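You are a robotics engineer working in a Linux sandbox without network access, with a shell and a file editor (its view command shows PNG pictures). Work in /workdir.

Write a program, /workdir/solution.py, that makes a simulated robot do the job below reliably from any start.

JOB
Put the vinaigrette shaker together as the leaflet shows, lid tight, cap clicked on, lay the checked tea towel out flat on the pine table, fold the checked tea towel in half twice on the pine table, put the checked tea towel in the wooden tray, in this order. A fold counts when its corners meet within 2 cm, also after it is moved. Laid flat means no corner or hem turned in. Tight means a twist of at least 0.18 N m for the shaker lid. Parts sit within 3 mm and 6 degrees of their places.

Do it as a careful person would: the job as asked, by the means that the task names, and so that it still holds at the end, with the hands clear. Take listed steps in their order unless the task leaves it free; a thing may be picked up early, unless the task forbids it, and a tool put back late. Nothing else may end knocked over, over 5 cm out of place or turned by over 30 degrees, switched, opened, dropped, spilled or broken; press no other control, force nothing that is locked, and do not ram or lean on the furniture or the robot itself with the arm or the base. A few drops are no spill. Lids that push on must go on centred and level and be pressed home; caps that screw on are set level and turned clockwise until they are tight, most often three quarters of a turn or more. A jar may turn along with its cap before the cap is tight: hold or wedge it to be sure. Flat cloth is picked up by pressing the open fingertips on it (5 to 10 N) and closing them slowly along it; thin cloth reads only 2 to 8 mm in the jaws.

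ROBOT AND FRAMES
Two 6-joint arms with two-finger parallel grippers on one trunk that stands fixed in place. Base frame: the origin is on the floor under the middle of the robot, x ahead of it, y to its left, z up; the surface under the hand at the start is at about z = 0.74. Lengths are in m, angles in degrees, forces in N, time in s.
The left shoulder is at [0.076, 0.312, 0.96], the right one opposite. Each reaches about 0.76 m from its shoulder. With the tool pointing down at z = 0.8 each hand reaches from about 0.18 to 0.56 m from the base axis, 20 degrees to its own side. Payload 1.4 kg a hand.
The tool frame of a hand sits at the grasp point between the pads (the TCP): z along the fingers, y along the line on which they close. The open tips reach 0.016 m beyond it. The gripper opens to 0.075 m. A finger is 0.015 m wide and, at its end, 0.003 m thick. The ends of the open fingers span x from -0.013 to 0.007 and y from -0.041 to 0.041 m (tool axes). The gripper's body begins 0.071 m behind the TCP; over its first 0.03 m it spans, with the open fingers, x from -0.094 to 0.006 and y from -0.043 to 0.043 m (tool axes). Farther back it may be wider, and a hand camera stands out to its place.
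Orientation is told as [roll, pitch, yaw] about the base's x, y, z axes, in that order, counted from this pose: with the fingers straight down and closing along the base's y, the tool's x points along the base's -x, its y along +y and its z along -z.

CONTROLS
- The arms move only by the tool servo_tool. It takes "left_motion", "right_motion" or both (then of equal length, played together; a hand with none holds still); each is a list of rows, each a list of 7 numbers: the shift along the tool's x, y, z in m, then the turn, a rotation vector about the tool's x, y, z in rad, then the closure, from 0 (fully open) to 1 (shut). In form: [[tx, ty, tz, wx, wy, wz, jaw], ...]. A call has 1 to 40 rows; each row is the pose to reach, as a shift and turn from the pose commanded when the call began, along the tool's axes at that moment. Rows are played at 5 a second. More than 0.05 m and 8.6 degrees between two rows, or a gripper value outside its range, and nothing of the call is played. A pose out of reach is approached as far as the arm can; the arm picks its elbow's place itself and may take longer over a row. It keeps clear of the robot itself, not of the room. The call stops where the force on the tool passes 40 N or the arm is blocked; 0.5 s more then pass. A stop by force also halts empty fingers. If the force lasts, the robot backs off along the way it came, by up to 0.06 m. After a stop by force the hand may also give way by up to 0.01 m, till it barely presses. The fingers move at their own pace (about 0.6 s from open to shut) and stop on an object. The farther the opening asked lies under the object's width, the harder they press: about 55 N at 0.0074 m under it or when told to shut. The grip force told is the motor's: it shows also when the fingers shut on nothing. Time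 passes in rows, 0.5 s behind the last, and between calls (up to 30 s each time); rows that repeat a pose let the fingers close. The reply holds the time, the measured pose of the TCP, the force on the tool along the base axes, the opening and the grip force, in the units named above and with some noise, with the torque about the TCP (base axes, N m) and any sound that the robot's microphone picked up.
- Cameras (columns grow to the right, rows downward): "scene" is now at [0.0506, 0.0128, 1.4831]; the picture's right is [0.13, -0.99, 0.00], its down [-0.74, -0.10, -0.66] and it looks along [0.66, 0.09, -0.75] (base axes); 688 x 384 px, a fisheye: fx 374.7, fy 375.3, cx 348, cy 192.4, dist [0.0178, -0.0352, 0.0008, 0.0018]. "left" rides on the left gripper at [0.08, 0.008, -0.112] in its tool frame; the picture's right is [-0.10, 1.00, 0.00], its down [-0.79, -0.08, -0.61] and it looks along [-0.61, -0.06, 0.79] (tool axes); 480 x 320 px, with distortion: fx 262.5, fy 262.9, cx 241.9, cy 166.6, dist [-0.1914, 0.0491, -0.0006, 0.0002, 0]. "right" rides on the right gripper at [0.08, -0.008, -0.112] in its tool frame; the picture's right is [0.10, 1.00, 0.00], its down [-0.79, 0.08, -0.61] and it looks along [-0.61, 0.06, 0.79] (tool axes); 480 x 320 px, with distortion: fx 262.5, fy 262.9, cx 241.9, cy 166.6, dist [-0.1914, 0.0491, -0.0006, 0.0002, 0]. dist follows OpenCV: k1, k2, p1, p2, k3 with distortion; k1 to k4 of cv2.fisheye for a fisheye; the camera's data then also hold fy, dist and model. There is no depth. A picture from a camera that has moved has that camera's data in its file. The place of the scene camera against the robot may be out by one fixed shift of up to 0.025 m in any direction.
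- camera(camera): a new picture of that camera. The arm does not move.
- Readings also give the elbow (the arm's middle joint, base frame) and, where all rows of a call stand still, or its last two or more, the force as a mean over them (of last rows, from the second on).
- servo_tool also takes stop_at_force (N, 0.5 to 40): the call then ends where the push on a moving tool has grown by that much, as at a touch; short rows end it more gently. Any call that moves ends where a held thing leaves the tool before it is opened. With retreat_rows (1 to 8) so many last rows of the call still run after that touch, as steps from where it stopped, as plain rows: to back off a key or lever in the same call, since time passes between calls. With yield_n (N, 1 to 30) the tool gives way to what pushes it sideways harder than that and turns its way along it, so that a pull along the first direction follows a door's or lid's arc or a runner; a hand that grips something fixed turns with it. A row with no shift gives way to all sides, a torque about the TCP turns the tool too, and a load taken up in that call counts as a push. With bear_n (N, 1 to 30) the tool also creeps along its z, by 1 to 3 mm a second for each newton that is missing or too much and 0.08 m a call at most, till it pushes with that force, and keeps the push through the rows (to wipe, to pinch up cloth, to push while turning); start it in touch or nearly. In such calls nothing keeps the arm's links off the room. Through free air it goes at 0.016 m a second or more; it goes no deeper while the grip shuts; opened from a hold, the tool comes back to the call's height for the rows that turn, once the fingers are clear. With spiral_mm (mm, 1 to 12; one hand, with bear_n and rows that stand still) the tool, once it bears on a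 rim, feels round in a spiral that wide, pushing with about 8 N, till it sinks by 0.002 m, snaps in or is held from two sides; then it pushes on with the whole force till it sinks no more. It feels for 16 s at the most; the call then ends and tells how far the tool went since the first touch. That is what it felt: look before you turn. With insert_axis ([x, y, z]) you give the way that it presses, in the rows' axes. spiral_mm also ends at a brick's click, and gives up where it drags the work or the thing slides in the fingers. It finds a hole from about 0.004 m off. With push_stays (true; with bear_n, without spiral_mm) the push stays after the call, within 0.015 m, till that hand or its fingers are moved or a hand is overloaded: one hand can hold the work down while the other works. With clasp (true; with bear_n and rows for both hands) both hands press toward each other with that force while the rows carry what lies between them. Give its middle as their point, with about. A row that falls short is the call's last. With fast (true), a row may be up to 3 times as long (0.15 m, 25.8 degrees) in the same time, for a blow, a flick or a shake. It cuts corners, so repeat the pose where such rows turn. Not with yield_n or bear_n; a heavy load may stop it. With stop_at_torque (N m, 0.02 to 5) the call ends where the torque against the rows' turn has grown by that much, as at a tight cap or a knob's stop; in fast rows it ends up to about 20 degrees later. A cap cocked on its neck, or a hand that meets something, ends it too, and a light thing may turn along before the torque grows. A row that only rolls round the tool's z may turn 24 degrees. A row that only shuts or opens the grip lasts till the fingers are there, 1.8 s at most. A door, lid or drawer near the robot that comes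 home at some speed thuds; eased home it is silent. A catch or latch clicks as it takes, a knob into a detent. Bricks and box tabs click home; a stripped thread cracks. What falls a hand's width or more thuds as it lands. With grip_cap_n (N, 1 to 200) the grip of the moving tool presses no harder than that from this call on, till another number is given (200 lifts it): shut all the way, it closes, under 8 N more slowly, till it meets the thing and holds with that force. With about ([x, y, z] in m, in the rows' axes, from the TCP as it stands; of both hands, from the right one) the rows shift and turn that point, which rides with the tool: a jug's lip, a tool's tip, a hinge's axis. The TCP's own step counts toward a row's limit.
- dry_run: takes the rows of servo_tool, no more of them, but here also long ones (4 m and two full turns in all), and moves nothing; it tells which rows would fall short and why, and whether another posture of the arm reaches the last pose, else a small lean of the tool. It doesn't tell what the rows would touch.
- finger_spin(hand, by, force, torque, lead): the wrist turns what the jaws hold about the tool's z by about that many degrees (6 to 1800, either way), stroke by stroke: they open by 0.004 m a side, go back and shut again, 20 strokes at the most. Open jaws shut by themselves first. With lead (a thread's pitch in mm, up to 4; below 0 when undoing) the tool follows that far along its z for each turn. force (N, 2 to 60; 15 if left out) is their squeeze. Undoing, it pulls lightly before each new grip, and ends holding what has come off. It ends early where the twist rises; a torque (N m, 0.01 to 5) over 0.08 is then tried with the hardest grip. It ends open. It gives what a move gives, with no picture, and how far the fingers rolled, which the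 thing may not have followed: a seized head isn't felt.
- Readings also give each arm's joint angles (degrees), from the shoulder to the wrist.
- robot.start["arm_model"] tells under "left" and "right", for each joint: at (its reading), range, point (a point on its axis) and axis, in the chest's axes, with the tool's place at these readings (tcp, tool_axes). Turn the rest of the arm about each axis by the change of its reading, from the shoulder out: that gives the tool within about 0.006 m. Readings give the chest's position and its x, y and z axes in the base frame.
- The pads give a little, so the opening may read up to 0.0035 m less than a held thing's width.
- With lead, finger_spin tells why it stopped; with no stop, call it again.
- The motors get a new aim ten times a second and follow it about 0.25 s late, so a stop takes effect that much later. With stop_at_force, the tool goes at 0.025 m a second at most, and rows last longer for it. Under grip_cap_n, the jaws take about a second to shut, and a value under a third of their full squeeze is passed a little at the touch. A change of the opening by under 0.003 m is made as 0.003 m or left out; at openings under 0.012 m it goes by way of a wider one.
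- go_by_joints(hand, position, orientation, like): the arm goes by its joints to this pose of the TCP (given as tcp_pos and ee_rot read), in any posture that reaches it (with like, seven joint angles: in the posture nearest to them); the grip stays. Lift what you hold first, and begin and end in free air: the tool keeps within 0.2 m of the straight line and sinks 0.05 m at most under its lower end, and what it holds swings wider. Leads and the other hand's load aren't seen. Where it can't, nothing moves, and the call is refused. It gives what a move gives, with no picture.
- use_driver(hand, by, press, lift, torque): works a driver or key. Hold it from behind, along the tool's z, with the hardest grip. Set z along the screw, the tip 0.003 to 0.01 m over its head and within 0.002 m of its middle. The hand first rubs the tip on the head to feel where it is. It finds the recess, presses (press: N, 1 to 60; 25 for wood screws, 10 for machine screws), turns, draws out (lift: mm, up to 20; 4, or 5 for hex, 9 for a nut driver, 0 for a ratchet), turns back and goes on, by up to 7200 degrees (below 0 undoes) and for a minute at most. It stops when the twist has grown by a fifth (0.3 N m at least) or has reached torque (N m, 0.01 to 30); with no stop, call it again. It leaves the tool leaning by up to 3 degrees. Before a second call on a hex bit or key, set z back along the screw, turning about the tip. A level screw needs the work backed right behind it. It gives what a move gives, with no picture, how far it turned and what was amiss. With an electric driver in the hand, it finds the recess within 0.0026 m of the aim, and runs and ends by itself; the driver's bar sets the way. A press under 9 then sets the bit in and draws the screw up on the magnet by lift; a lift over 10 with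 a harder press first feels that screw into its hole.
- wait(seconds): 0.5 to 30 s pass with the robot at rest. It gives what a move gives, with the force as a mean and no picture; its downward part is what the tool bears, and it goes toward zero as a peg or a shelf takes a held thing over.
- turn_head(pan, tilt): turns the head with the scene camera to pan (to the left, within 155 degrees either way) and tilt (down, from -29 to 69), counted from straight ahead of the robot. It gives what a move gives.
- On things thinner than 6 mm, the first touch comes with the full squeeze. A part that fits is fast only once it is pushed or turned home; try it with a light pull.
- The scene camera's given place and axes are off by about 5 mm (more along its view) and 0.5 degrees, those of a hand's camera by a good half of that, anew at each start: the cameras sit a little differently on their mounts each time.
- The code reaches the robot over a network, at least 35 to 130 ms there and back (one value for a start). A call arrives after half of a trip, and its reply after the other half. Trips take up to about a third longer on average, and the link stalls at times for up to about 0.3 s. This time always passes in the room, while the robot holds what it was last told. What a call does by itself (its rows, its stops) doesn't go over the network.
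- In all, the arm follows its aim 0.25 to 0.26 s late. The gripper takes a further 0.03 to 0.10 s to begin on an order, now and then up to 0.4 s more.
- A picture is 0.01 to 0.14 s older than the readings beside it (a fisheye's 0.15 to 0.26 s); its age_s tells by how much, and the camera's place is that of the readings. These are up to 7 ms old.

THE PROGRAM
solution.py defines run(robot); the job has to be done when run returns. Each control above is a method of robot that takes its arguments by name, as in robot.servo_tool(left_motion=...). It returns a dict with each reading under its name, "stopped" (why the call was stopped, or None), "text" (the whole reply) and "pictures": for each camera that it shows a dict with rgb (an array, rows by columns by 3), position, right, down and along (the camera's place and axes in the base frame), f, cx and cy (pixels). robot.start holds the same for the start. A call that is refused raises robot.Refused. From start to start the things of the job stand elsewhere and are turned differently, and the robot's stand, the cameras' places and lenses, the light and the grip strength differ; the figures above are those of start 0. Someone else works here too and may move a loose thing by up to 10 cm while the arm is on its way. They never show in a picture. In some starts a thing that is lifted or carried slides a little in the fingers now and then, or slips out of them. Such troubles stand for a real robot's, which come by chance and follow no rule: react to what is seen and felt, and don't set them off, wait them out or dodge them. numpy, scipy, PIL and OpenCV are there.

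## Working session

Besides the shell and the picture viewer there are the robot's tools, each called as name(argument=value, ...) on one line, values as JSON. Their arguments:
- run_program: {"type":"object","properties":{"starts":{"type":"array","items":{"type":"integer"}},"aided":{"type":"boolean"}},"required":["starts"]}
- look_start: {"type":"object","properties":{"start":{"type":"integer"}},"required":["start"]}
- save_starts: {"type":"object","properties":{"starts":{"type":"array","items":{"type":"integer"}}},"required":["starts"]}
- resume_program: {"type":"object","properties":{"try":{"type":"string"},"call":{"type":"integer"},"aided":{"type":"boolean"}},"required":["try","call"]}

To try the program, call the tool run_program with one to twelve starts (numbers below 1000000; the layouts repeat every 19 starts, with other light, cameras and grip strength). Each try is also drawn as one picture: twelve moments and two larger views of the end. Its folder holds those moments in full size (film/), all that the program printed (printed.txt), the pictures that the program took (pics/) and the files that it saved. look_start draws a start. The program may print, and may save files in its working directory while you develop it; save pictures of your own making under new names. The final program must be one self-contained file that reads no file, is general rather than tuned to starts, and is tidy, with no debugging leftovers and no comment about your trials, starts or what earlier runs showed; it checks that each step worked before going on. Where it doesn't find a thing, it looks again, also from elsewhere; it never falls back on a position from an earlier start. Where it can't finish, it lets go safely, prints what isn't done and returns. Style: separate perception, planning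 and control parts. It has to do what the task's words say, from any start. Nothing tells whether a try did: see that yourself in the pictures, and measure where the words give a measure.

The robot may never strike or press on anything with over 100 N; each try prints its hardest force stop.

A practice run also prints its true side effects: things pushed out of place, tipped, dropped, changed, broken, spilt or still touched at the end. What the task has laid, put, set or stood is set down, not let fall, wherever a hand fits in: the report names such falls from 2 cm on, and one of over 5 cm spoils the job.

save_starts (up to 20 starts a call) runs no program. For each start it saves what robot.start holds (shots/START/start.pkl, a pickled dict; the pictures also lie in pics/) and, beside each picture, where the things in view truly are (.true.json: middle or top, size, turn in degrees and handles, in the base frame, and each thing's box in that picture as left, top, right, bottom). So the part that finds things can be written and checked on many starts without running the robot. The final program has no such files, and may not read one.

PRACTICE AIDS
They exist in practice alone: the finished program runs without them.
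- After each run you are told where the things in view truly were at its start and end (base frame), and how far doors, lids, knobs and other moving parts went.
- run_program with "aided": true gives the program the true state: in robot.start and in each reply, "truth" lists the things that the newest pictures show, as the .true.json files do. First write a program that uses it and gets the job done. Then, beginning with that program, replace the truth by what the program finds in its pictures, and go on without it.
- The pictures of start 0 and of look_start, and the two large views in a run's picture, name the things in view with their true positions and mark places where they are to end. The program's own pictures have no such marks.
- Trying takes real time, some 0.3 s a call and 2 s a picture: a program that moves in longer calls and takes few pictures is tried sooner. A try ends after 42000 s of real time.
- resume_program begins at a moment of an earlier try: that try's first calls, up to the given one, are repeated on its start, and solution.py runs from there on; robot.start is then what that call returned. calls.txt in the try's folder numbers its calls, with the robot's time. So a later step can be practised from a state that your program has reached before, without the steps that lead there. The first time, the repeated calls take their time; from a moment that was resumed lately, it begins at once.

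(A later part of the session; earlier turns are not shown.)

```bash
cd /workdir/dev; ./t.sh 082_start62 400; python3 v9.py 082_start62:385:480 4 0.85 s
```

```text
[413] carry 0.21 [(1, 1, -91, 0), (2, 2, 89, 0)]
[414] carry 0.212 [(3, 3, -91, 0), (3, 3, 89, 0)]
[416] lifted [[411, -302, 48], [439, 193, 23], [431, 210, 53], [444, -273, 38]] []
[416]  span 22 [array([ 0.5, -1.8, -1.5]), array([ 0.1,  1.6, -1.2])]
[416] carry 0.222 [(16, 16, -90, 0), (15, 15, 90, 0)]
[418] hang [[569, -305, 53], [587, 191, 19], [586, 207, 52], [620, -270, 52]] []
[418]  span 25 [array([-5.7, -1.2, -1.7]), array([-4.1,  2.3, -1.4])]
[418] carry 0.193 [(11, 4, -90, 0), (10, 3, 90, 0)]
[421] landed [[467, -307, 2], [514, 189, 13], [489, 207, 1], [494, -283, 1]] [([-5, 11, 1], {}), ([0, -8, 0], {})]
[421] c1-c0 [47, 496, 11] c2-c3 [-5, 490, 0] c3-c0 [27, 24, -1] max 514 514 open 0.47 top 0.766
[421]  span 23 [array([ 2. , -3. , -0.5]), array([ 2.2,  2.4, -1.1])]
[425] opened [[467, -305, 3], [512, 190, 14], [488, 208, 1], [495, -282, 1]] [([-5, 5, -1], {}), ([5, -2, 0], {})]
[429] fold1 c1-c0 [45, 495, 11] c2-c3 [-7, 490, 0] c3-c0 [28, 23, -2] max 513 513 open 0.5 top 0.777
[429] checkpoint fold1
[416, 418, 420, 421, 424, 425, 429]
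```

View /workdir/view/a.png

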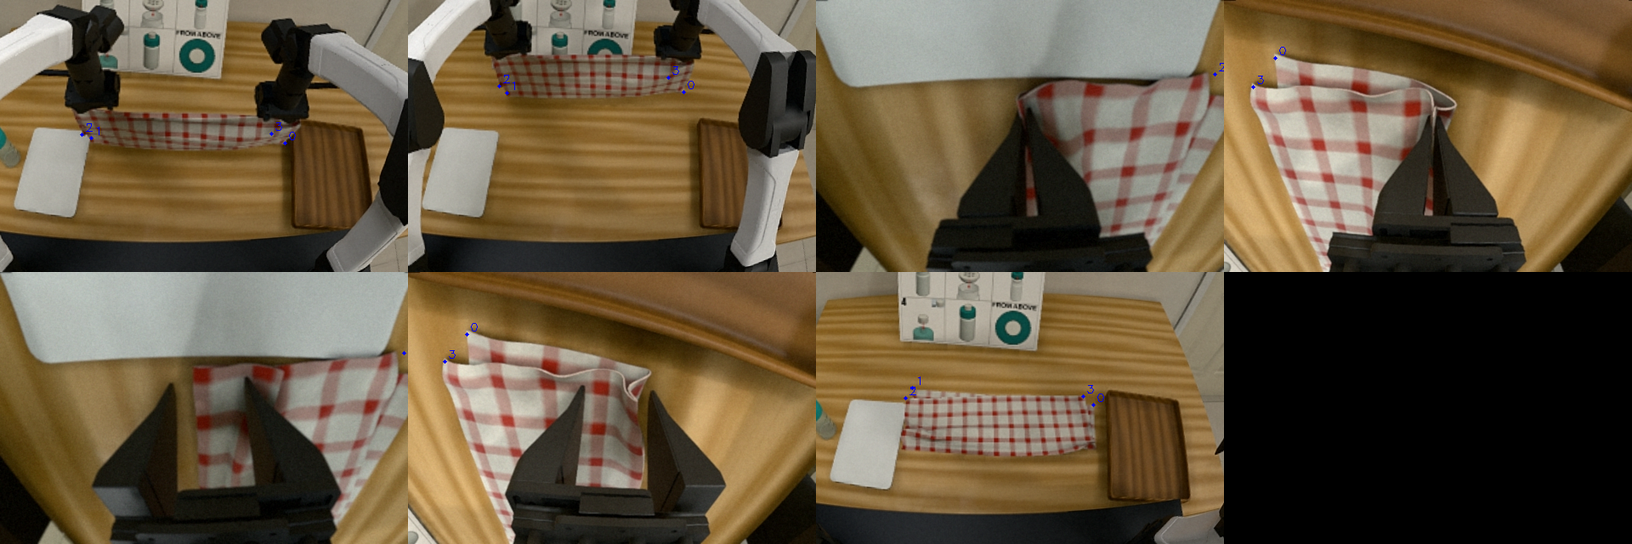

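```bash
cd /workdir/dev; cat > /tmp/k.py <<'E'
from env import *
from v9 import mark
ims=[]
for r,cs in (('081_start62',(408,410,397,411)),('082_start62',(420,421))):
    vs={v.call:v for v in load_log(r)['views']}
    ims+=[cv2.resize(mark(vs[c])[10:250],(900,450),interpolation=cv2.INTER_CUBIC) for c in cs]
show(ims,2,1)
E
python3 - < /tmp/k.py
```

```text
(no output)
```

View /workdir/view/a.png

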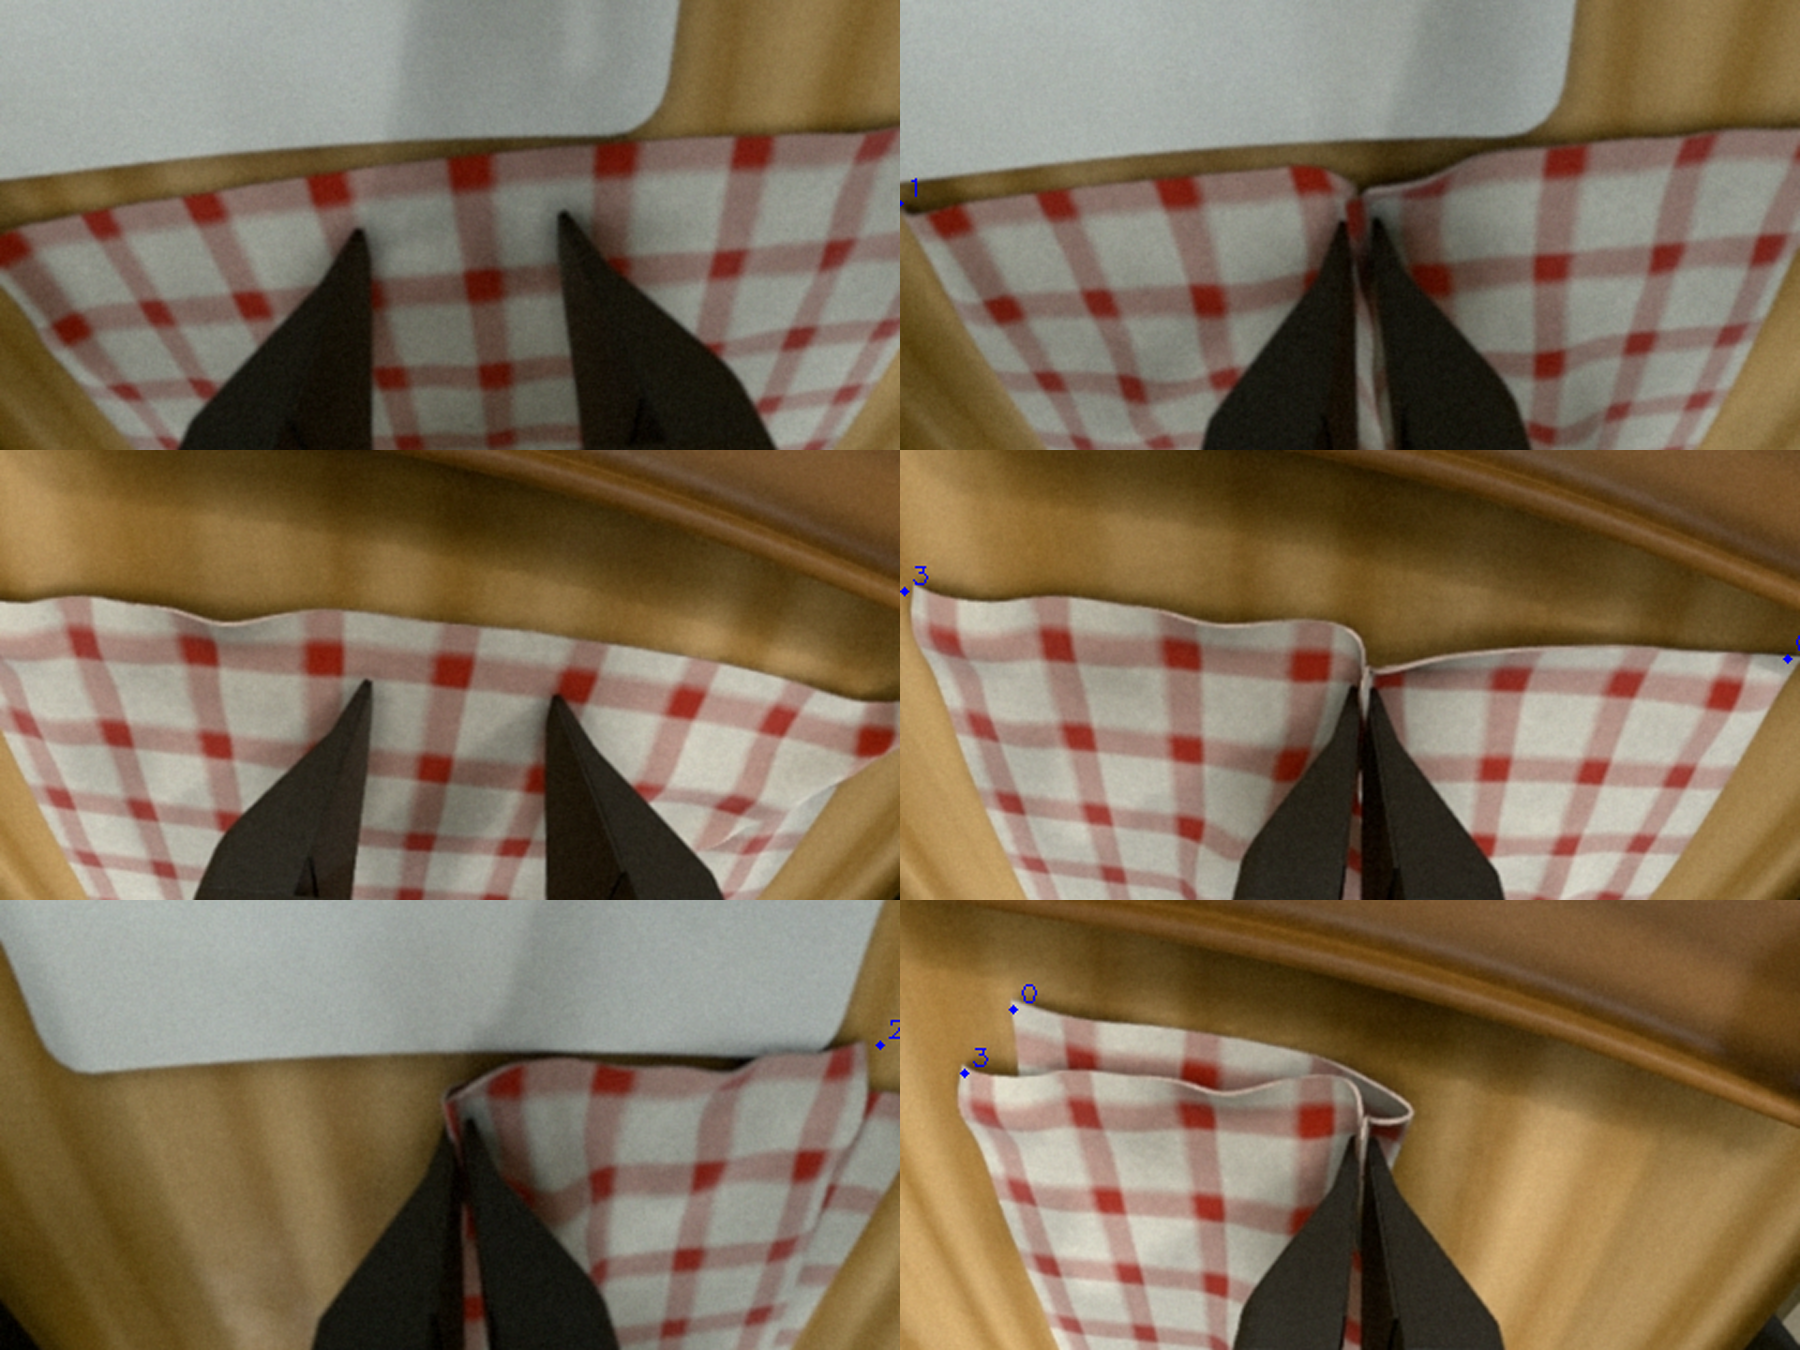

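```bash
cd /workdir/dev; ls; wc -l src/*.py; cat xo.py
```

```text
a.py
b.py
base0.py
base1.py
base2.py
build.py
c1.py
c2.py
c3.py
c4.py
c5.py
c6.py
cam.py
d1.py
d2.py
d3.py
d4.py
d5.py
d6.py
d7.py
d8.py
d9.py
data.py
dbg.py
dry.pkl
ed.py
env.py
err.pkl
err_005_start17.pkl
err_005_start3.pkl
fake.py
fk.py
kin.py
layouts.pkl
mk.sh
mont.py
o1.py
o2.py
o3.py
ortho.py
overviews.pkl
p0.py
p1.py
p10.py
p11.py
p12.py
p2.py
p3.py
p4.py
p5.py
p6.py
p7.py
p8.py
p9.py
pairs.pkl
q1.py
q2.py
q3.py
q4.py
q5.py
q6.py
r1.py
r2.py
s1.py
s2.py
src
src_bak_038
src_bak_064
src_bak_074
t.sh
t1.py
t2.py
t3.py
t4.py
t5.py
t6.py
t7.py
t8.py
t9.py
tr.sh
v1.py
v2.py
v3.py
v4.py
v5.py
v6.py
v7.py
v8.py
v9.py
w1.py
x1.py
x10.py
x11.py
x12.py
x13.py
x14.py
x15.py
x2.py
x3.py
x4.py
x5.py
x6.py
x7.py
x8.py
x9.py
xd.py
xf.py
xg.py
xh.py
xi.py
xj.py
xk.py
xl.py
xm.py
xn.py
xo.py
z.py
   215 src/10_geometry.py
   256 src/20_view.py
   104 src/22_calibration.py
    69 src/23_layout.py
   364 src/24_parts.py
   201 src/26_cloth.py
   313 src/30_planning.py
   157 src/32_cloth_planning.py
   265 src/40_control.py
    37 src/50_job.py
   343 src/52_shaker.py
   214 src/60_towel.py
  2538 total
def resume(robot):
    rig,(layout,parts,extra)=restore(robot,BLOB); job=Folder(rig,layout,parts.values()); job.parts=parts; job.extra=extra; return job
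def cp(job,name,extra=None): checkpoint(name,job.rig,(job.layout,job.parts,extra))
def away(job,name):
    c=job.survey(); trace(name,*gaps(),level=0); cp(job,name); return c
def sheet(job,yaw=0):
    S=Sheet(job.survey(),yaw); trace('sheet',mm(S.size),round(S.yaw,1),mm(S.at(0,0))); return S
def roll_of(pose): return math.degrees(pose.R[2,1])
def rolled(pose,angle): return pose.turned(rotation(unit(np.cross(pose.R[:,1],UP))*angle),pose.to_base(TIPS))
def lever(arm):
    pose=arm.pose; return (arm.torque-np.cross(pose.R@TIPS,arm.force))@unit(np.cross(pose.R[:,1],UP))/max(arm.force[2],3)
def plan_pair(arms,spots,line,room,gap):
    options={}
    for arm,spot in spots.items():
        poses=[(pitch,tips_at(spot,tool_axes(line+side,pitch))) for side in (0,180) for pitch in range(-40,41,8)]
        options[arm]=[(cost,pose) for pitch,pose in poses if (cost:=awkwardness(arm,pose,room,gap)+(pitch/24)**2)<math.inf]
    for picks in sorted(itertools.product(*options.values()),key=lambda picks:sum(c for c,_ in picks)):
        poses=dict(zip(options,(p for _,p in picks)))
        if arm_gap(arms,poses)>0.033: return poses
    raise Trouble('no room for both hands')
def press(job,poses,force):
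    rig=job.rig; low={a:p.raised(0.004) for a,p in poses.items()}; pushes={a:0.0 for a in poses}
    rig.straight(low,pace=0.006,free=False)
    for _ in range(7):
        light=[a for a in poses if a.force[2]<force-2]
        if not light: break
        for a in light: pushes[a]+=min(force-a.force[2],4 if a.force[2]<3 else 7)
        rig.follow({a:[low[a]] for a in light},least=2,push={a:-UP*pushes[a] for a in light})
    for a,p in poses.items(): job.sag[a]=a.pose.p[2]-p.p[2]
    trace('pressed',[(mm(a.pose.p-p.p),round(a.force[2],1)) for a,p in poses.items()])
def level(job,arms,gap):
    bounds={a:[-math.inf,math.inf] for a in arms}; last={a:0 for a in arms}; log={a:[] for a in arms}
    for _ in range(9):
        goals={}
        for a in arms:
            lv,roll=lever(a),roll_of(a.pose); log[a].append((round(roll,2),mm(lv)))
            if abs(lv)<0.22*gap: continue
            way=np.sign(lv); bounds[a][int(lv<0)]=roll
            step=np.clip((bounds[a][int(lv>0)]-roll)*way/2,0.2,0.8*min(abs(lv)/(gap/2),1)**2+0.1)+0.3*(way!=last[a]); last[a]=way
            goals[a]=rolled(a.target,way*step)
        if not goals: break
        job.rig.nudge(goals)
    for a in arms: trace('level',a.name,str(log[a]).replace('np.float64',''),round(a.force[2],1))
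def pleat_miss(job,S,arm,axis,gap):
    """where the middle between the fingers is on the cloth"""
    view=job.rig.look(arm); pose=rolled(arm.pose,-roll_of(arm.pose)); tip=at_height(pose.to_base(TIPS),TABLE+0.002)
    view.pose=tips_at(tip,pose.R).then(arm.mount); cloth=Cloth(view,job.layout,patch(tip))
    way=pose.R[:2,1]*np.sign(pose.R[:,1]@heading(S.yaw+90*axis)); along,across=(cloth.checks-tip[:2])@way,cross2(way,cloth.checks-tip[:2]); out=[]
    for side in (-1,1):
        d=side*along-arm.opening/2; near=(d>0.004)&(d<0.055)&(abs(across)<0.05)
        out.append(wrap(-S.middle[axis]-side*(d[near]+gap/2)+side*0.006,CHECK)-side*0.006)
    trace('miss',arm.name,[mm(o) for o in out])
    return np.mean([np.median(o) for o in out]) if all(len(o) for o in out) else None
def ridge(job,S,spots,axis,gap=0.056,force=16):
    rig=job.rig; way=heading(S.yaw+90*axis); poses=plan_pair(rig.arms,spots,bearing(way)+90,job.room,gap)
    trace('pair',[(round(yaw_of(p)),round(angle_between(p.R[:,2],-UP))) for p in poses.values()],round(arm_gap(rig.arms,poses),3))
    for a,p in poses.items(): job.hover(a,p)
    for a in poses:
        seen=S.seen_again(spots[a],job.glance(a,spots[a])); trace('again',a.name,seen is not None and mm(seen-spots[a]))
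        if seen is not None: poses[a]=poses[a].shifted(seen-spots[a])
    todo=dict(poses)
    for attempt in range(3):
        up={a:p.raised(0.02) for a,p in todo.items()}
        rig.straight(up,pace=0.015,gap=gap,free=attempt==0); rig.settle(up,within=0.0012,tries=4)
        press(job,todo,force); level(job,list(todo),gap)
        miss={a:pleat_miss(job,S,a,axis,gap) for a in todo}
        todo={a:rolled(todo[a],0).shifted(at_height(fingertips(a)-todo[a].to_base(TIPS),0)*0-way*m) for a,m in miss.items() if m is not None and abs(m)>0.002}
        if not todo: break
    job.work_jaws({a:np.zeros(3) for a in spots},0)
    miss={a:pleat_miss(job,S,a,axis,gap) for a in spots}
    rig.straight({a:a.pose.raised(0.006) for a in poses},pace=0.01)
    job.holding|=set(spots); spy('ridge'); trace([a.opening for a in spots]); job.check_grips()
def lay(job,drop,centre,way,turn=0,drag=0.04,floor=0.008,back=10,taut=0.004,relax=0.5):
    """centre: of the free hem"""
    rig=job.rig; L,R=rig.arms; starts={a:station_of(a) for a in rig.arms}; d=at_height(starts[L].point-starts[R].point,0); half=rotation(UP*turn)@unit(d)*(norm(d)+taut)/2
    job.carry({a:[replace(s,point=at_height(s.point,TABLE+h)+unit(d)*a.side*taut/2) for h in (0.06,drop+0.03)] for a,s in starts.items()},hold=2); spy('lifted')
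    st=lambda a,ahead,h,b=0: Station(vec(centre,TABLE)+half*a.side+way*ahead+UP*(h+job.sag[a]),starts[a].yaw+turn,rotation(UP*turn)@starts[a].lean-way*b)
    job.carry({a:[st(a,-drag-0.03,drop+0.03)] for a in rig.arms},hold=6); spy('hang'); trace([np.round(a.force,1) for a in rig.arms])
    heights=np.arange(drop-0.01,0.03,-0.03)
    job.carry({a:[st(a,drop-draping(h,0.012)-drag*h/drop,h,back*(1-h/drop)) for h in heights]+[st(a,drop,floor,back)] for a in rig.arms},pace=0.015); spy('landed',L,R); trace(*gaps())
    job.release(L,R); job.withdraw()
def foldL(job,S,inset=0.028,gap=0.056,far=0.5,**o):
    L,R=job.rig.arms; w,l=S.size; ridge(job,S,{L:S.at(0,l/2-inset),R:S.at(0,-l/2+inset)},0,gap)
    drop=0.95*w/2-gap/2; cp(job,'held1',(drop,S.yaw,list(job.sag.values())))
    lay(job,drop,vec(far,S.at(0,0)[1]),heading(180),-S.yaw,**o)
def swivel(job,S,centre,yaw,reach=0.13):
    rig=job.rig; poses={}
    for a in rig.arms:
        poses[a]=job.plan(a,S.at(0,reach*a.side),[(0,S.yaw)],WIDEST); job.hover(a,poses[a])
    rig.straight({a:p.raised(0.02) for a,p in poses.items()},pace=0.02); press(job,poses,6); c=S.at(0,0)
    rig.follow({a:[a.target.turned(rotation(UP*(yaw-S.yaw)*k),c).shifted((vec(centre,TABLE)-c)*k) for k in np.linspace(0,1,7)[1:]] for a in poses},pace=0.012,push={a:a.load for a in poses},free=False)
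    trace([np.round(a.force,1) for a in poses]); rig.straight({a:overhead(a,a.target,0.82) for a in poses},pace=0.015,hold=0); job.withdraw()
def foldX(job,S,inset=0.02,gap=0.056,far=0.52,**o):
    L,R=job.rig.arms; w,l=S.size; ridge(job,S,{L:S.at(w/2-inset,0),R:S.at(-w/2+inset,0)},1,gap)
    drop=0.97*l/2-gap/2; cp(job,'held2',(drop,S.yaw,list(job.sag.values())))
    lay(job,drop,vec(far,-0.05),heading(180),90-S.yaw,**o)
def lay(job,drop,centre,way,turn=0,drag=0.04,floor=0.008,back=10,taut=0.004,pull=4,slope=0.012):
    rig=job.rig; L,R=rig.arms; starts={a:station_of(a) for a in rig.arms}; d=at_height(starts[L].point-starts[R].point,0); half=rotation(UP*turn)@unit(d)*(norm(d)+taut)/2
    def state(n): trace(n,'span',mm(norm(fingertips(L)-fingertips(R))-norm(d)),[np.round(a.force,1) for a in rig.arms])
    job.carry({a:[replace(s,point=at_height(s.point,TABLE+0.03)+unit(d)*a.side*taut/2)] for a,s in starts.items()},hold=0,pace=0.008,push={a:unit(d)*a.side*pull for a in rig.arms})
    job.carry({a:[replace(s,point=at_height(s.point,TABLE+drop+0.03)+unit(d)*a.side*taut/2)] for a,s in starts.items()},hold=2,push={a:a.load for a in rig.arms}); spy('lifted'); state('')
    st=lambda a,ahead,h,b=0: Station(vec(centre,TABLE)+half*a.side+way*ahead+UP*(h+job.sag[a]),starts[a].yaw+turn,rotation(UP*turn)@starts[a].lean-way*b)
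    push={a:unit(half)*a.side*pull for a in rig.arms}
    job.carry({a:[st(a,-drag-0.03,drop+0.03)] for a in rig.arms},hold=6,push=push); spy('hang'); state('')
    heights=np.arange(drop-0.01,0.03,-0.03)
    job.carry({a:[st(a,drop-draping(h,slope)-drag*h/drop,h,back*(1-h/drop)) for h in heights]+[st(a,drop,floor,back)] for a in rig.arms},pace=0.015,push=push); spy('landed',L,R); trace(*gaps()); state('')
    rig.relax(L,R); job.release(L,R); job.withdraw()
def relay(job,centre,turn0=0,**o):
    drop,yaw,sag=job.extra; job.sag=dict(zip(job.rig.arms,sag)); job.holding=set(job.rig.arms); lay(job,drop,vec(centre),heading(180),turn0-yaw,**o)
```

```bash
cd /workdir/dev; cat src/60_towel.py; cat mk.sh t.sh dbg.py
```

```text
PINCH_GAP = 0.05


def fingertips(arm):
    return arm.pose.to_base(TIPS)


class ClothHandler:
    """Pinches, moves and lets go of cloth."""

    def __init__(self, rig, layout, parts):
        self.rig, self.layout = rig, layout
        self.room = Room(layout, parts, heap=False)
        self.holding, self.sag = set(), {arm: 0.0 for arm in rig.arms}

    def survey(self):
        return Cloth(self.rig.look(), self.layout)

    def glance(self, arm, point):
        return Cloth(self.rig.look(arm), self.layout, patch(point))

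    def plan(self, arm, point, yaws, gap=PINCH_GAP):
        pose = plan_pinch(self.rig.arms, arm, point, yaws, self.room, gap)
        if pose is None:
            raise Trouble(f"the {arm.name} hand cannot get at the towel")
        return pose

    def hover(self, arm, pose):
        """Brings the open hand over a pose, to where its camera has a good view of the place."""
        self.rig.travel(arm, overhead(arm, pose, pose.p[2] + 0.065), hold=3, gap=WIDEST, grip_cap_n=200)

    def press_on(self, arm, pose, gap, force, within=0.0025):
        """Sets the open fingertips down at a pose. Returns that pose at the height where they came to rest."""
        rig, push = self.rig, 0.0
        rig.straight({arm: pose.raised(0.02)}, pace=0.015, gap=gap)
        rig.settle({arm: pose.raised(0.02)}, within=within, tries=4)
        rig.straight({arm: pose.raised(0.004)}, pace=0.006, free=False)
        for _ in range(6):
            if arm.force[2] > force:
                break
            push += np.clip(force + 1.5 - arm.force[2], 0, 4)
            rig.follow({arm: [pose.raised(0.004)]}, least=2, push={arm: -UP * push})
        trace("pressed", (arm.pose.p - pose.p) * 1000, arm.force[2], push)  #DBG
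        self.sag[arm] = arm.pose.p[2] - pose.p[2]
        return pose.raised(self.sag[arm])

    def level(self, arm, pose, gap):
        """Tips the pressing hand till both fingers bear. Returns the pose, tipped likewise."""
        axis, gain, levers = unit(np.cross(pose.R[:, 1], UP)), 4.5, [0]
        for _ in range(4):
            levers.append((arm.torque - np.cross(pose.R @ TIPS, arm.force)) @ axis / max(arm.force[2], 3))
            if abs(levers[-1]) < 0.25 * gap:
                break
            gain /= 2 if levers[-1] * levers[-2] < 0 else 1
            turn = rotation(axis * np.clip(gain * levers[-1] * arm.force[2], -1.2, 1.2))
            self.rig.nudge({arm: arm.target.turned(turn, arm.target.to_base(TIPS))})
        trace("level", arm.name, mm(levers[1:]), round(math.degrees(arm.pose.R[2, 1]), 2))  #DBG
        return pose.turned(rotation(axis * math.degrees(arm.pose.R[2, 1] - pose.R[2, 1])), pose.to_base(TIPS))

    def work_jaws(self, shifts, gap, rows=8):
        """Opens or shuts the fingers on cloth while the hands shift by {arm: vector}.

        Cloth that gives in the jaws ends a call as if it had been dropped, so the call is taken up again.
        """
        goals, push = {arm: [arm.target.shifted(shift)] for arm, shift in shifts.items()}, {arm: arm.load for arm in shifts}
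        for _ in range(4):
            with contextlib.suppress(Dropped):
                return self.rig.follow(goals, gap=gap, push=push, least=rows, hold=3, free=False)
            for arm in shifts:
                arm.gap, rows = arm.opening, 4

    def close_on(self, arm, pose, shift):
        """Shuts the pressing fingers along the cloth and lifts them clear."""
        self.work_jaws({arm: shift}, 0)
        self.rig.straight({arm: pose.shifted(at_height(fingertips(arm) - pose.to_base(TIPS), 0.006))}, pace=0.01)
        trace("pinched", arm.name, arm.opening, round(yaw_of(arm.pose)), round(angle_between(arm.pose.R[:, 2], -UP)), towel_held(arm))  #DBG
        self.holding.add(arm)
        self.check_grips()

    def plough(self, arm, pose, way, gap):
        """Pins the cloth with one fingertip and pushes its hem up against that, along `way`, with the other."""
        pose = pose.turned(rotation(np.cross(way, UP) * 1.5), pose.to_base(TIPS)).raised(0.001)
        self.close_on(arm, self.level(arm, self.press_on(arm, pose, gap, 8, 0.0015), gap), way * gap / 2)

    def take_corner(self, arm, corner, normal, bites):
        """Takes a square corner by the first of the bites that the hand can make. Returns that bite."""
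        for bite in bites:
            way = bite.way(corner, normal)
            yaws = [(0, bearing(way) + 90), (0, bearing(way) - 90)]
            pose = plan_pinch(self.rig.arms, arm, bite.pin(corner, normal) - way * bite.gap / 2, yaws, self.room, bite.gap)
            if pose:
                break
        else:
            raise Trouble(f"the {arm.name} hand cannot get at the towel's corner")
        self.hover(arm, pose)
        seen, sides = self.glance(arm, corner.tip).corner_at(corner, 0.025)
        trace("corner", arm.name, sides, mm(seen.tip - corner.tip), near_truth(seen.tip), bite.slant)  #DBG
        if not sides:
            raise Trouble("a corner of the towel is not where it was")
        self.plough(arm, pose.shifted(seen.tip - corner.tip), way, bite.gap)
        return bite

    def check_grips(self):
        for arm in list(self.holding):
            if arm.opening < 0.0004:
                self.holding.remove(arm)
                raise Dropped(f"the {arm.name} hand has no hold on the towel")

    def carry(self, ways, pace=0.02, **options):
        """Takes the fingertips together along {arm: [Station]}."""
        routes = plan_carry(self.rig.arms, ways)
        trace("carry", round(min(arm_gap(self.rig.arms, dict(zip(routes, ps))) for ps in zip(*routes.values())), 3), [(max(round(angle_between(p.R[:, 2], -UP)) for p in r), round(angle_between(r[-1].R[:, 2], -UP)), round(yaw_of(r[-1])), round(1000 * norm(r[-1].to_base(TIPS) - ways[a][-1].point))) for a, r in routes.items()])  #DBG
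        self.rig.follow(routes, pace=pace, **options)
        self.check_grips()

    def release(self, *arms, gap=0.045):
        self.holding -= set(arms)
        self.work_jaws({arm: np.zeros(3) for arm in arms}, gap, rows=5)
        spy("opened", *arms)  #DBG
        self.rig.straight({arm: overhead(arm, arm.target, arm.target.p[2] + 0.05) for arm in arms}, pace=0.012, hold=0)

    def withdraw(self, *arms):
        arms = arms or self.rig.arms
        self.rig.straight({arm: overhead(arm, arm.target.shifted(vec(0, 0.05 * arm.side, 0))) for arm in arms}, hold=0)
        park(self.rig, *arms)

    def low(self, point):
        """The place just over whatever lies about a point."""
        heights = ndimage.maximum_filter(self.layout.heights * ~self.layout.leaflet, 19)
        return at_height(point, TABLE + 0.012 + self.layout.at(point[None], heights)[0])


class Folder(ClothHandler):
    """Folds the towel that lies flat."""

    def land(self, ends, way, bites, stances, beyond, aside, floor):
        """Lays the hem that is held onto the corners {arm: Corner} of the layer below, coming along `way`.

        The hands keep their stances, {arm: (yaw, lean)}. They stop `beyond` and `aside` of where their bites
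        would put them, with the fingertips `floor` over the table. Returns the corners as they were seen.
        """
        arms, normal = self.rig.arms, bearing(-way)
        span = norm(np.subtract(*(arm.target.to_base(TIPS)[:2] for arm in arms)))

        def descend(heights, **options):
            pins = np.array([bites[arm].pin(ends[arm], normal) for arm in arms])
            pins = pins.mean(0) + np.outer((0.5, -0.5), unit(pins[0] - pins[1]) * span) + way * beyond + aside
            self.carry({arm: [Station(pin - way * (draping(height) - draping(floor)) + UP * (height + self.sag[arm]),
                                      *stances[arm]) for height in heights] for arm, pin in zip(arms, pins)}, **options)

        descend((0.11, 0.085), hold=3)
        for arm in arms:
            seen, sides = self.glance(arm, ends[arm].tip).corner_at(ends[arm], 0.03)
            trace("under", arm.name, sides, mm(seen.tip - ends[arm].tip), near_truth(seen.tip, 0.04))  #DBG
            ends[arm] = seen
        descend((0.06, 0.04, floor + 0.008), pace=0.01)
        self.rig.settle({arm: arm.target for arm in arms}, within=0.002, tries=2)
        self.rig.straight({arm: arm.target.shifted(way * 0.003 - UP * 0.008) for arm in arms}, pace=0.005)
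        spy("landed", *arms)  #DBG
        self.release(*arms)
        self.withdraw()

    def fold_first(self, sheet, near=0.24, right=(SKEW, SIDEWAYS), left=(SQUARE,), beyond=0.0, floor=0.018, share=0.009):
        """Lifts the towel by its left hem, lays half of it out to the right and the other half back over that."""
        rig, width, length = self.rig, *sheet.size
        bites = {rig.right: self.take_corner(rig.right, sheet.corner(-1, 1), sheet.yaw - 90, right)}
        starts = {rig.right: station_of(rig.right)}
        self.carry({rig.right: [replace(starts[rig.right], lean=starts[rig.right].lean + vec(20, 0, 0))]}, hold=0)
        bites[rig.left] = self.take_corner(rig.left, sheet.corner(1, 1), sheet.yaw - 90, left)
        starts[rig.left] = station_of(rig.left)
        span = norm((starts[rig.left].point - starts[rig.right].point)[:2]) - 0.002
        stances = {arm: (start.yaw - sheet.yaw, start.lean * 0.6) for arm, start in starts.items()}
        hem = min(0.1, self.layout.board.corners()[:, 1].min() - 0.035)
        rows = {rig.right: near + bites[rig.right].side, rig.left: near + bites[rig.right].side + span}
        drop = 0.97 * length - np.mean([bite.depth for bite in bites.values()])

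        def in_row(stations, **options):
            self.carry({arm: [Station(vec(rows[arm], y, TABLE + height + np.mean([b.depth for b in bites.values()]) - bites[arm].depth), *stances[arm]) for y, height in stations]
                        for arm in rig.arms}, **options)

        y = starts[rig.left].point[1]
        self.carry({arm: [replace(start, point=start.point + vec(0, -0.01, 0.06))] for arm, start in starts.items()}, hold=0)
        way = [(hem - ahead, height) for ahead, height in laying(drop) if height > drop - length / 2]
        in_row([(y - 0.07, 0.2), (y - 0.11, 0.36), (hem + 0.02, drop + 0.03), (hem + 0.05, drop + 0.03)], hold=6)
        spy("hang")  #DBG
        in_row(way[1:], hold=2)
        spy("lower")  #DBG
        ends = {arm: Corner(vec(near + (width - 0.012) * (arm.side > 0), hem, TABLE), heading(-90 - 45 * arm.side))
                for arm in rig.arms}
        cloth = self.survey()
        ends = {arm: cloth.corner_at(end, 0.06)[0] for arm, end in ends.items()}
        trace("ends", [near_truth(end.tip) for end in ends.values()])  #DBG
        in_row([(hem - 0.19, 0.185), (hem - 0.15, 0.155)], hold=0)
        self.land(ends, heading(90), bites, stances, beyond, heading(0) * share, floor)

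    def fold_second(self, sheet, beyond=0.012, floor=0.014, back=15, far=0.48):
        """Turns the near half over onto the far one, which is first drawn into easy reach."""
        rig, way = self.rig, heading(sheet.yaw)
        bites = {arm: self.take_corner(arm, sheet.corner(-1, arm.side), sheet.yaw, [SQUARE]) for arm in rig.arms}
        starts = {arm: station_of(arm) for arm in rig.arms}
        ends = {arm: sheet.corner(1, arm.side) for arm in rig.arms}
        slide = max(np.mean([end.tip[0] for end in ends.values()]) - far, 0)
        travel, half = sheet.size[0] - 2 * SQUARE.depth - 0.015, sheet.size[0] / 2 - SQUARE.depth - 0.01
        rise = [(0.006, 0.04), (0.02, 0.085), (half - slide, half), (half - slide + 0.03, half - 0.005)]
        self.carry({arm: [replace(start, point=start.point + way * ahead + UP * (height - 0.006)) for ahead, height in rise]
                    for arm, start in starts.items()}, hold=2)
        spy("top")  #DBG
        cloth = self.survey()
        ends = {arm: cloth.corner_at(replace(end, tip=end.tip - way * slide), 0.05)[0] for arm, end in ends.items()}
        trace("ends", [near_truth(end.tip) for end in ends.values()])  #DBG
        stances = {arm: (start.yaw, start.lean - way * back) for arm, start in starts.items()}
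        self.land(ends, way, bites, stances, beyond, np.zeros(3), floor)
#!/bin/bash
# mk.sh LIB RUN CHECKPOINT 'body'
cd /workdir/dev; cat $1 > /tmp/x.py; printf 'def body(robot):\n    job=resume(robot); rig=job.rig; L,R=rig.arms\n    %s\n' "$4" >> /tmp/x.py; python3 build.py /tmp/x.py $2 $3
#!/bin/bash
# t.sh RUN : trace without settle lines
grep -v settle /workdir/runs/$1/trace.txt | cut -c1-${2:-250}

import pickle, time, zlib, base64, traceback
np.set_printoptions(precision=3, suppress=True, linewidth=200)
LOG = {'calls': [], 'views': [], 'lines': [], 'states': {}, 'data': []}
TRUTH = {}
CALL0 = [0]
def ncall(): return CALL0[0] + len(LOG['calls'])
def trace(*a, level=1):
    s = f'[{ncall()}] ' + ' '.join(f'{x:.4g}' if isinstance(x, (float, np.floating)) else str(x).replace('np.float64', '') for x in a)
    LOG['lines'].append(s)
    if level == 0: print(s)
    if level == 2 and a[0] != 'settle': LOG['lines'].pop()
def trace_view(v): v.call = ncall(); v.truth = dict(TRUTH); LOG['views'].append(v)
def keep(name, *a): LOG['data'].append((ncall(), name, a))
KNOWN = {h + x for h in ('left', 'right') for x in ['_tcp_pos', '_ee_rot', '_force', '_torque', '_opening', '_grip_force', '_joint angles', '_elbow', '_mean force', " joints allow a turn about the tool's z of"]} | {'time', 'chest position', 'chest axes', 'head pan, tilt'}
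class Spy:
    def __init__(s, robot):
        s.robot = robot; s.start = robot.start; s.Refused = robot.Refused; s.note(robot.start); s.t0 = time.time()
    def note(s, r):
        for t in r.get('truth') or []: TRUTH[t['name']] = t
    def __getattr__(s, name):
        def f(**a):
            r = getattr(s.robot, name)(**a); s.note(r)
            LOG['calls'].append((name, a, {k: v for k, v in r.items() if k != 'pictures'}))
            extra = [l for l in r['text'].split('\n') if l.split(':')[0] not in KNOWN and not l.startswith('stops so far')]
            if extra and name != 'camera': trace('   >', ' | '.join(extra)[:300])
            return r
        return f
def plain(o):
    if isinstance(o, Kind): return ("@kind", o.name)
    if isinstance(o, (Pose, View, Slab, Arm, Chain)) or hasattr(o, '__dataclass_fields__') or type(o).__name__ in ('Scene', 'World', 'Layout'):
        return ('@', type(o).__name__, {k: plain(v) for k, v in o.__dict__.items()})
    if isinstance(o, dict): return {plain(k) if isinstance(k, Kind) else k: plain(v) for k, v in o.items()}
    if isinstance(o, list): return [plain(v) for v in o]
    if isinstance(o, tuple): return tuple(plain(v) for v in o)
    return o
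def unplain(o):
    if isinstance(o, tuple) and len(o) == 2 and isinstance(o[0], str) and o[0] == "@kind": return KINDS[o[1]]
    if isinstance(o, tuple) and len(o) == 3 and isinstance(o[0], str) and o[0] == '@':
        x = object.__new__(globals()[o[1]]); x.__dict__.update({k: unplain(v) for k, v in o[2].items()}); return x
    if isinstance(o, dict): return {unplain(k): unplain(v) for k, v in o.items()}
    if isinstance(o, list): return [unplain(v) for v in o]
    if isinstance(o, tuple): return tuple(unplain(v) for v in o)
    return o
def checkpoint(name, rig, extra=None):
    LOG['states'][name] = (ncall(), pickle.dumps(plain((rig.arms, rig.scene_error, extra)))); trace('checkpoint', name)
def restore(robot, blob):
    n, s = pickle.loads(zlib.decompress(base64.b64decode(blob))); CALL0[0] = n
    rig = object.__new__(Rig); rig.robot = robot; rig.sounds = []
    rig.arms, rig.scene_error, extra = unplain(pickle.loads(s)); rig.left, rig.right = rig.arms; RIG[0] = rig
    return rig, extra
def save_log(robot):
    open('trace.txt', 'w').write('\n'.join(LOG['lines']) + '\n')
    pickle.dump(plain(LOG), open('log.pkl', 'wb')); print('real', round(time.time() - robot.t0), 'calls', ncall())
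def debug_run(robot, body):
    robot = Spy(robot)
    try: body(robot)
    except Exception: trace(traceback.format_exc()[-350:], level=0)
    finally: save_log(robot)
def load_log(name): return unplain(pickle.load(open(f'/workdir/runs/{name}/log.pkl', 'rb')))

TNAMES = {'shaker': 'shaker lid', 'bottle with the strainer': 'strainer insert', 'bottle': 'vinaigrette shaker', 'strainer': 'strainer insert', 'lid': 'shaker lid', 'cap': 'spout cap'}
def verdict(part):
    t = TRUTH.get(TNAMES[part.kind.name])
    return '' if not t else f"err {(((part.at(0.122) if part.kind is SHAKER else part.at(0.119) if part.kind is OPEN_SHAKER else part.middle) - t['centre']) * 1000).round(1)} t{part.tilt:.0f}/{t['tilt']}"
def truths(*names):
    return ' '.join(f"{n}{TRUTH[TNAMES[n]]['centre']}t{TRUTH[TNAMES[n]]['tilt']}y{TRUTH[TNAMES[n]]['yaw']:.0f}" for n in names or list(TNAMES)[2:] if TNAMES[n] in TRUTH)
KINDS = {k.name: k for k in (BOTTLE, STRAINER, LID, CAP, SHAKER, OPEN_SHAKER)}
def towel_truth(corner=None):
    t = TRUTH.get('checked tea towel')
    if not t: return ''
    c = np.array(t['own_corners'])
    if corner is None: return f"open {t['lies_open']} top {t['top_z']} " + ' '.join(str(x) for x in c)
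    k = norm((c - corner.tip)[:, :2]).argmin()
    return f'c{k} err {((corner.tip - c[k]) * 1000).round(0)}'
def towel_held(arm):
    RIG[0].look(arm); t = TRUTH.get('checked tea towel')
    if not t: return ''
    d = np.array(t['own_corners']) - arm.pose.to_base(TIPS); k = norm(d).argmin()
    return f'holds c{k} at {(d[k] * 1000).round(0)}'
RIG = [None]
def C(): return np.array(TRUTH['checked tea towel']['own_corners']) if 'checked tea towel' in TRUTH else np.zeros((4,3))
def mm(v): return (np.asarray(v)*1000).round(0).astype(int).tolist()
def near_truth(p,r=0.06): return {k:mm(d) for k,d in enumerate(C()-p) if norm(d)<r}
def gaps():
    c=C(); t=TRUTH.get('checked tea towel',{}); return 'c1-c0',mm(c[1]-c[0]),'c2-c3',mm(c[2]-c[3]),'c3-c0',mm(c[3]-c[0]),'max',round(1000*norm(c[:,None]-c).max()),round(1000*norm((c[:,None]-c)[...,:2]).max()),'open',t.get('lies_open'),'top',t.get('top_z')
def spy(name,*arms):
    for a in arms or [None]: RIG[0].look(a)
    trace(name,mm(C()-(0,0,TABLE)),[(mm(a.pose.to_base(TIPS)-a.target.to_base(TIPS)),near_truth(a.pose.to_base(TIPS),0.08)) for a in arms])
```

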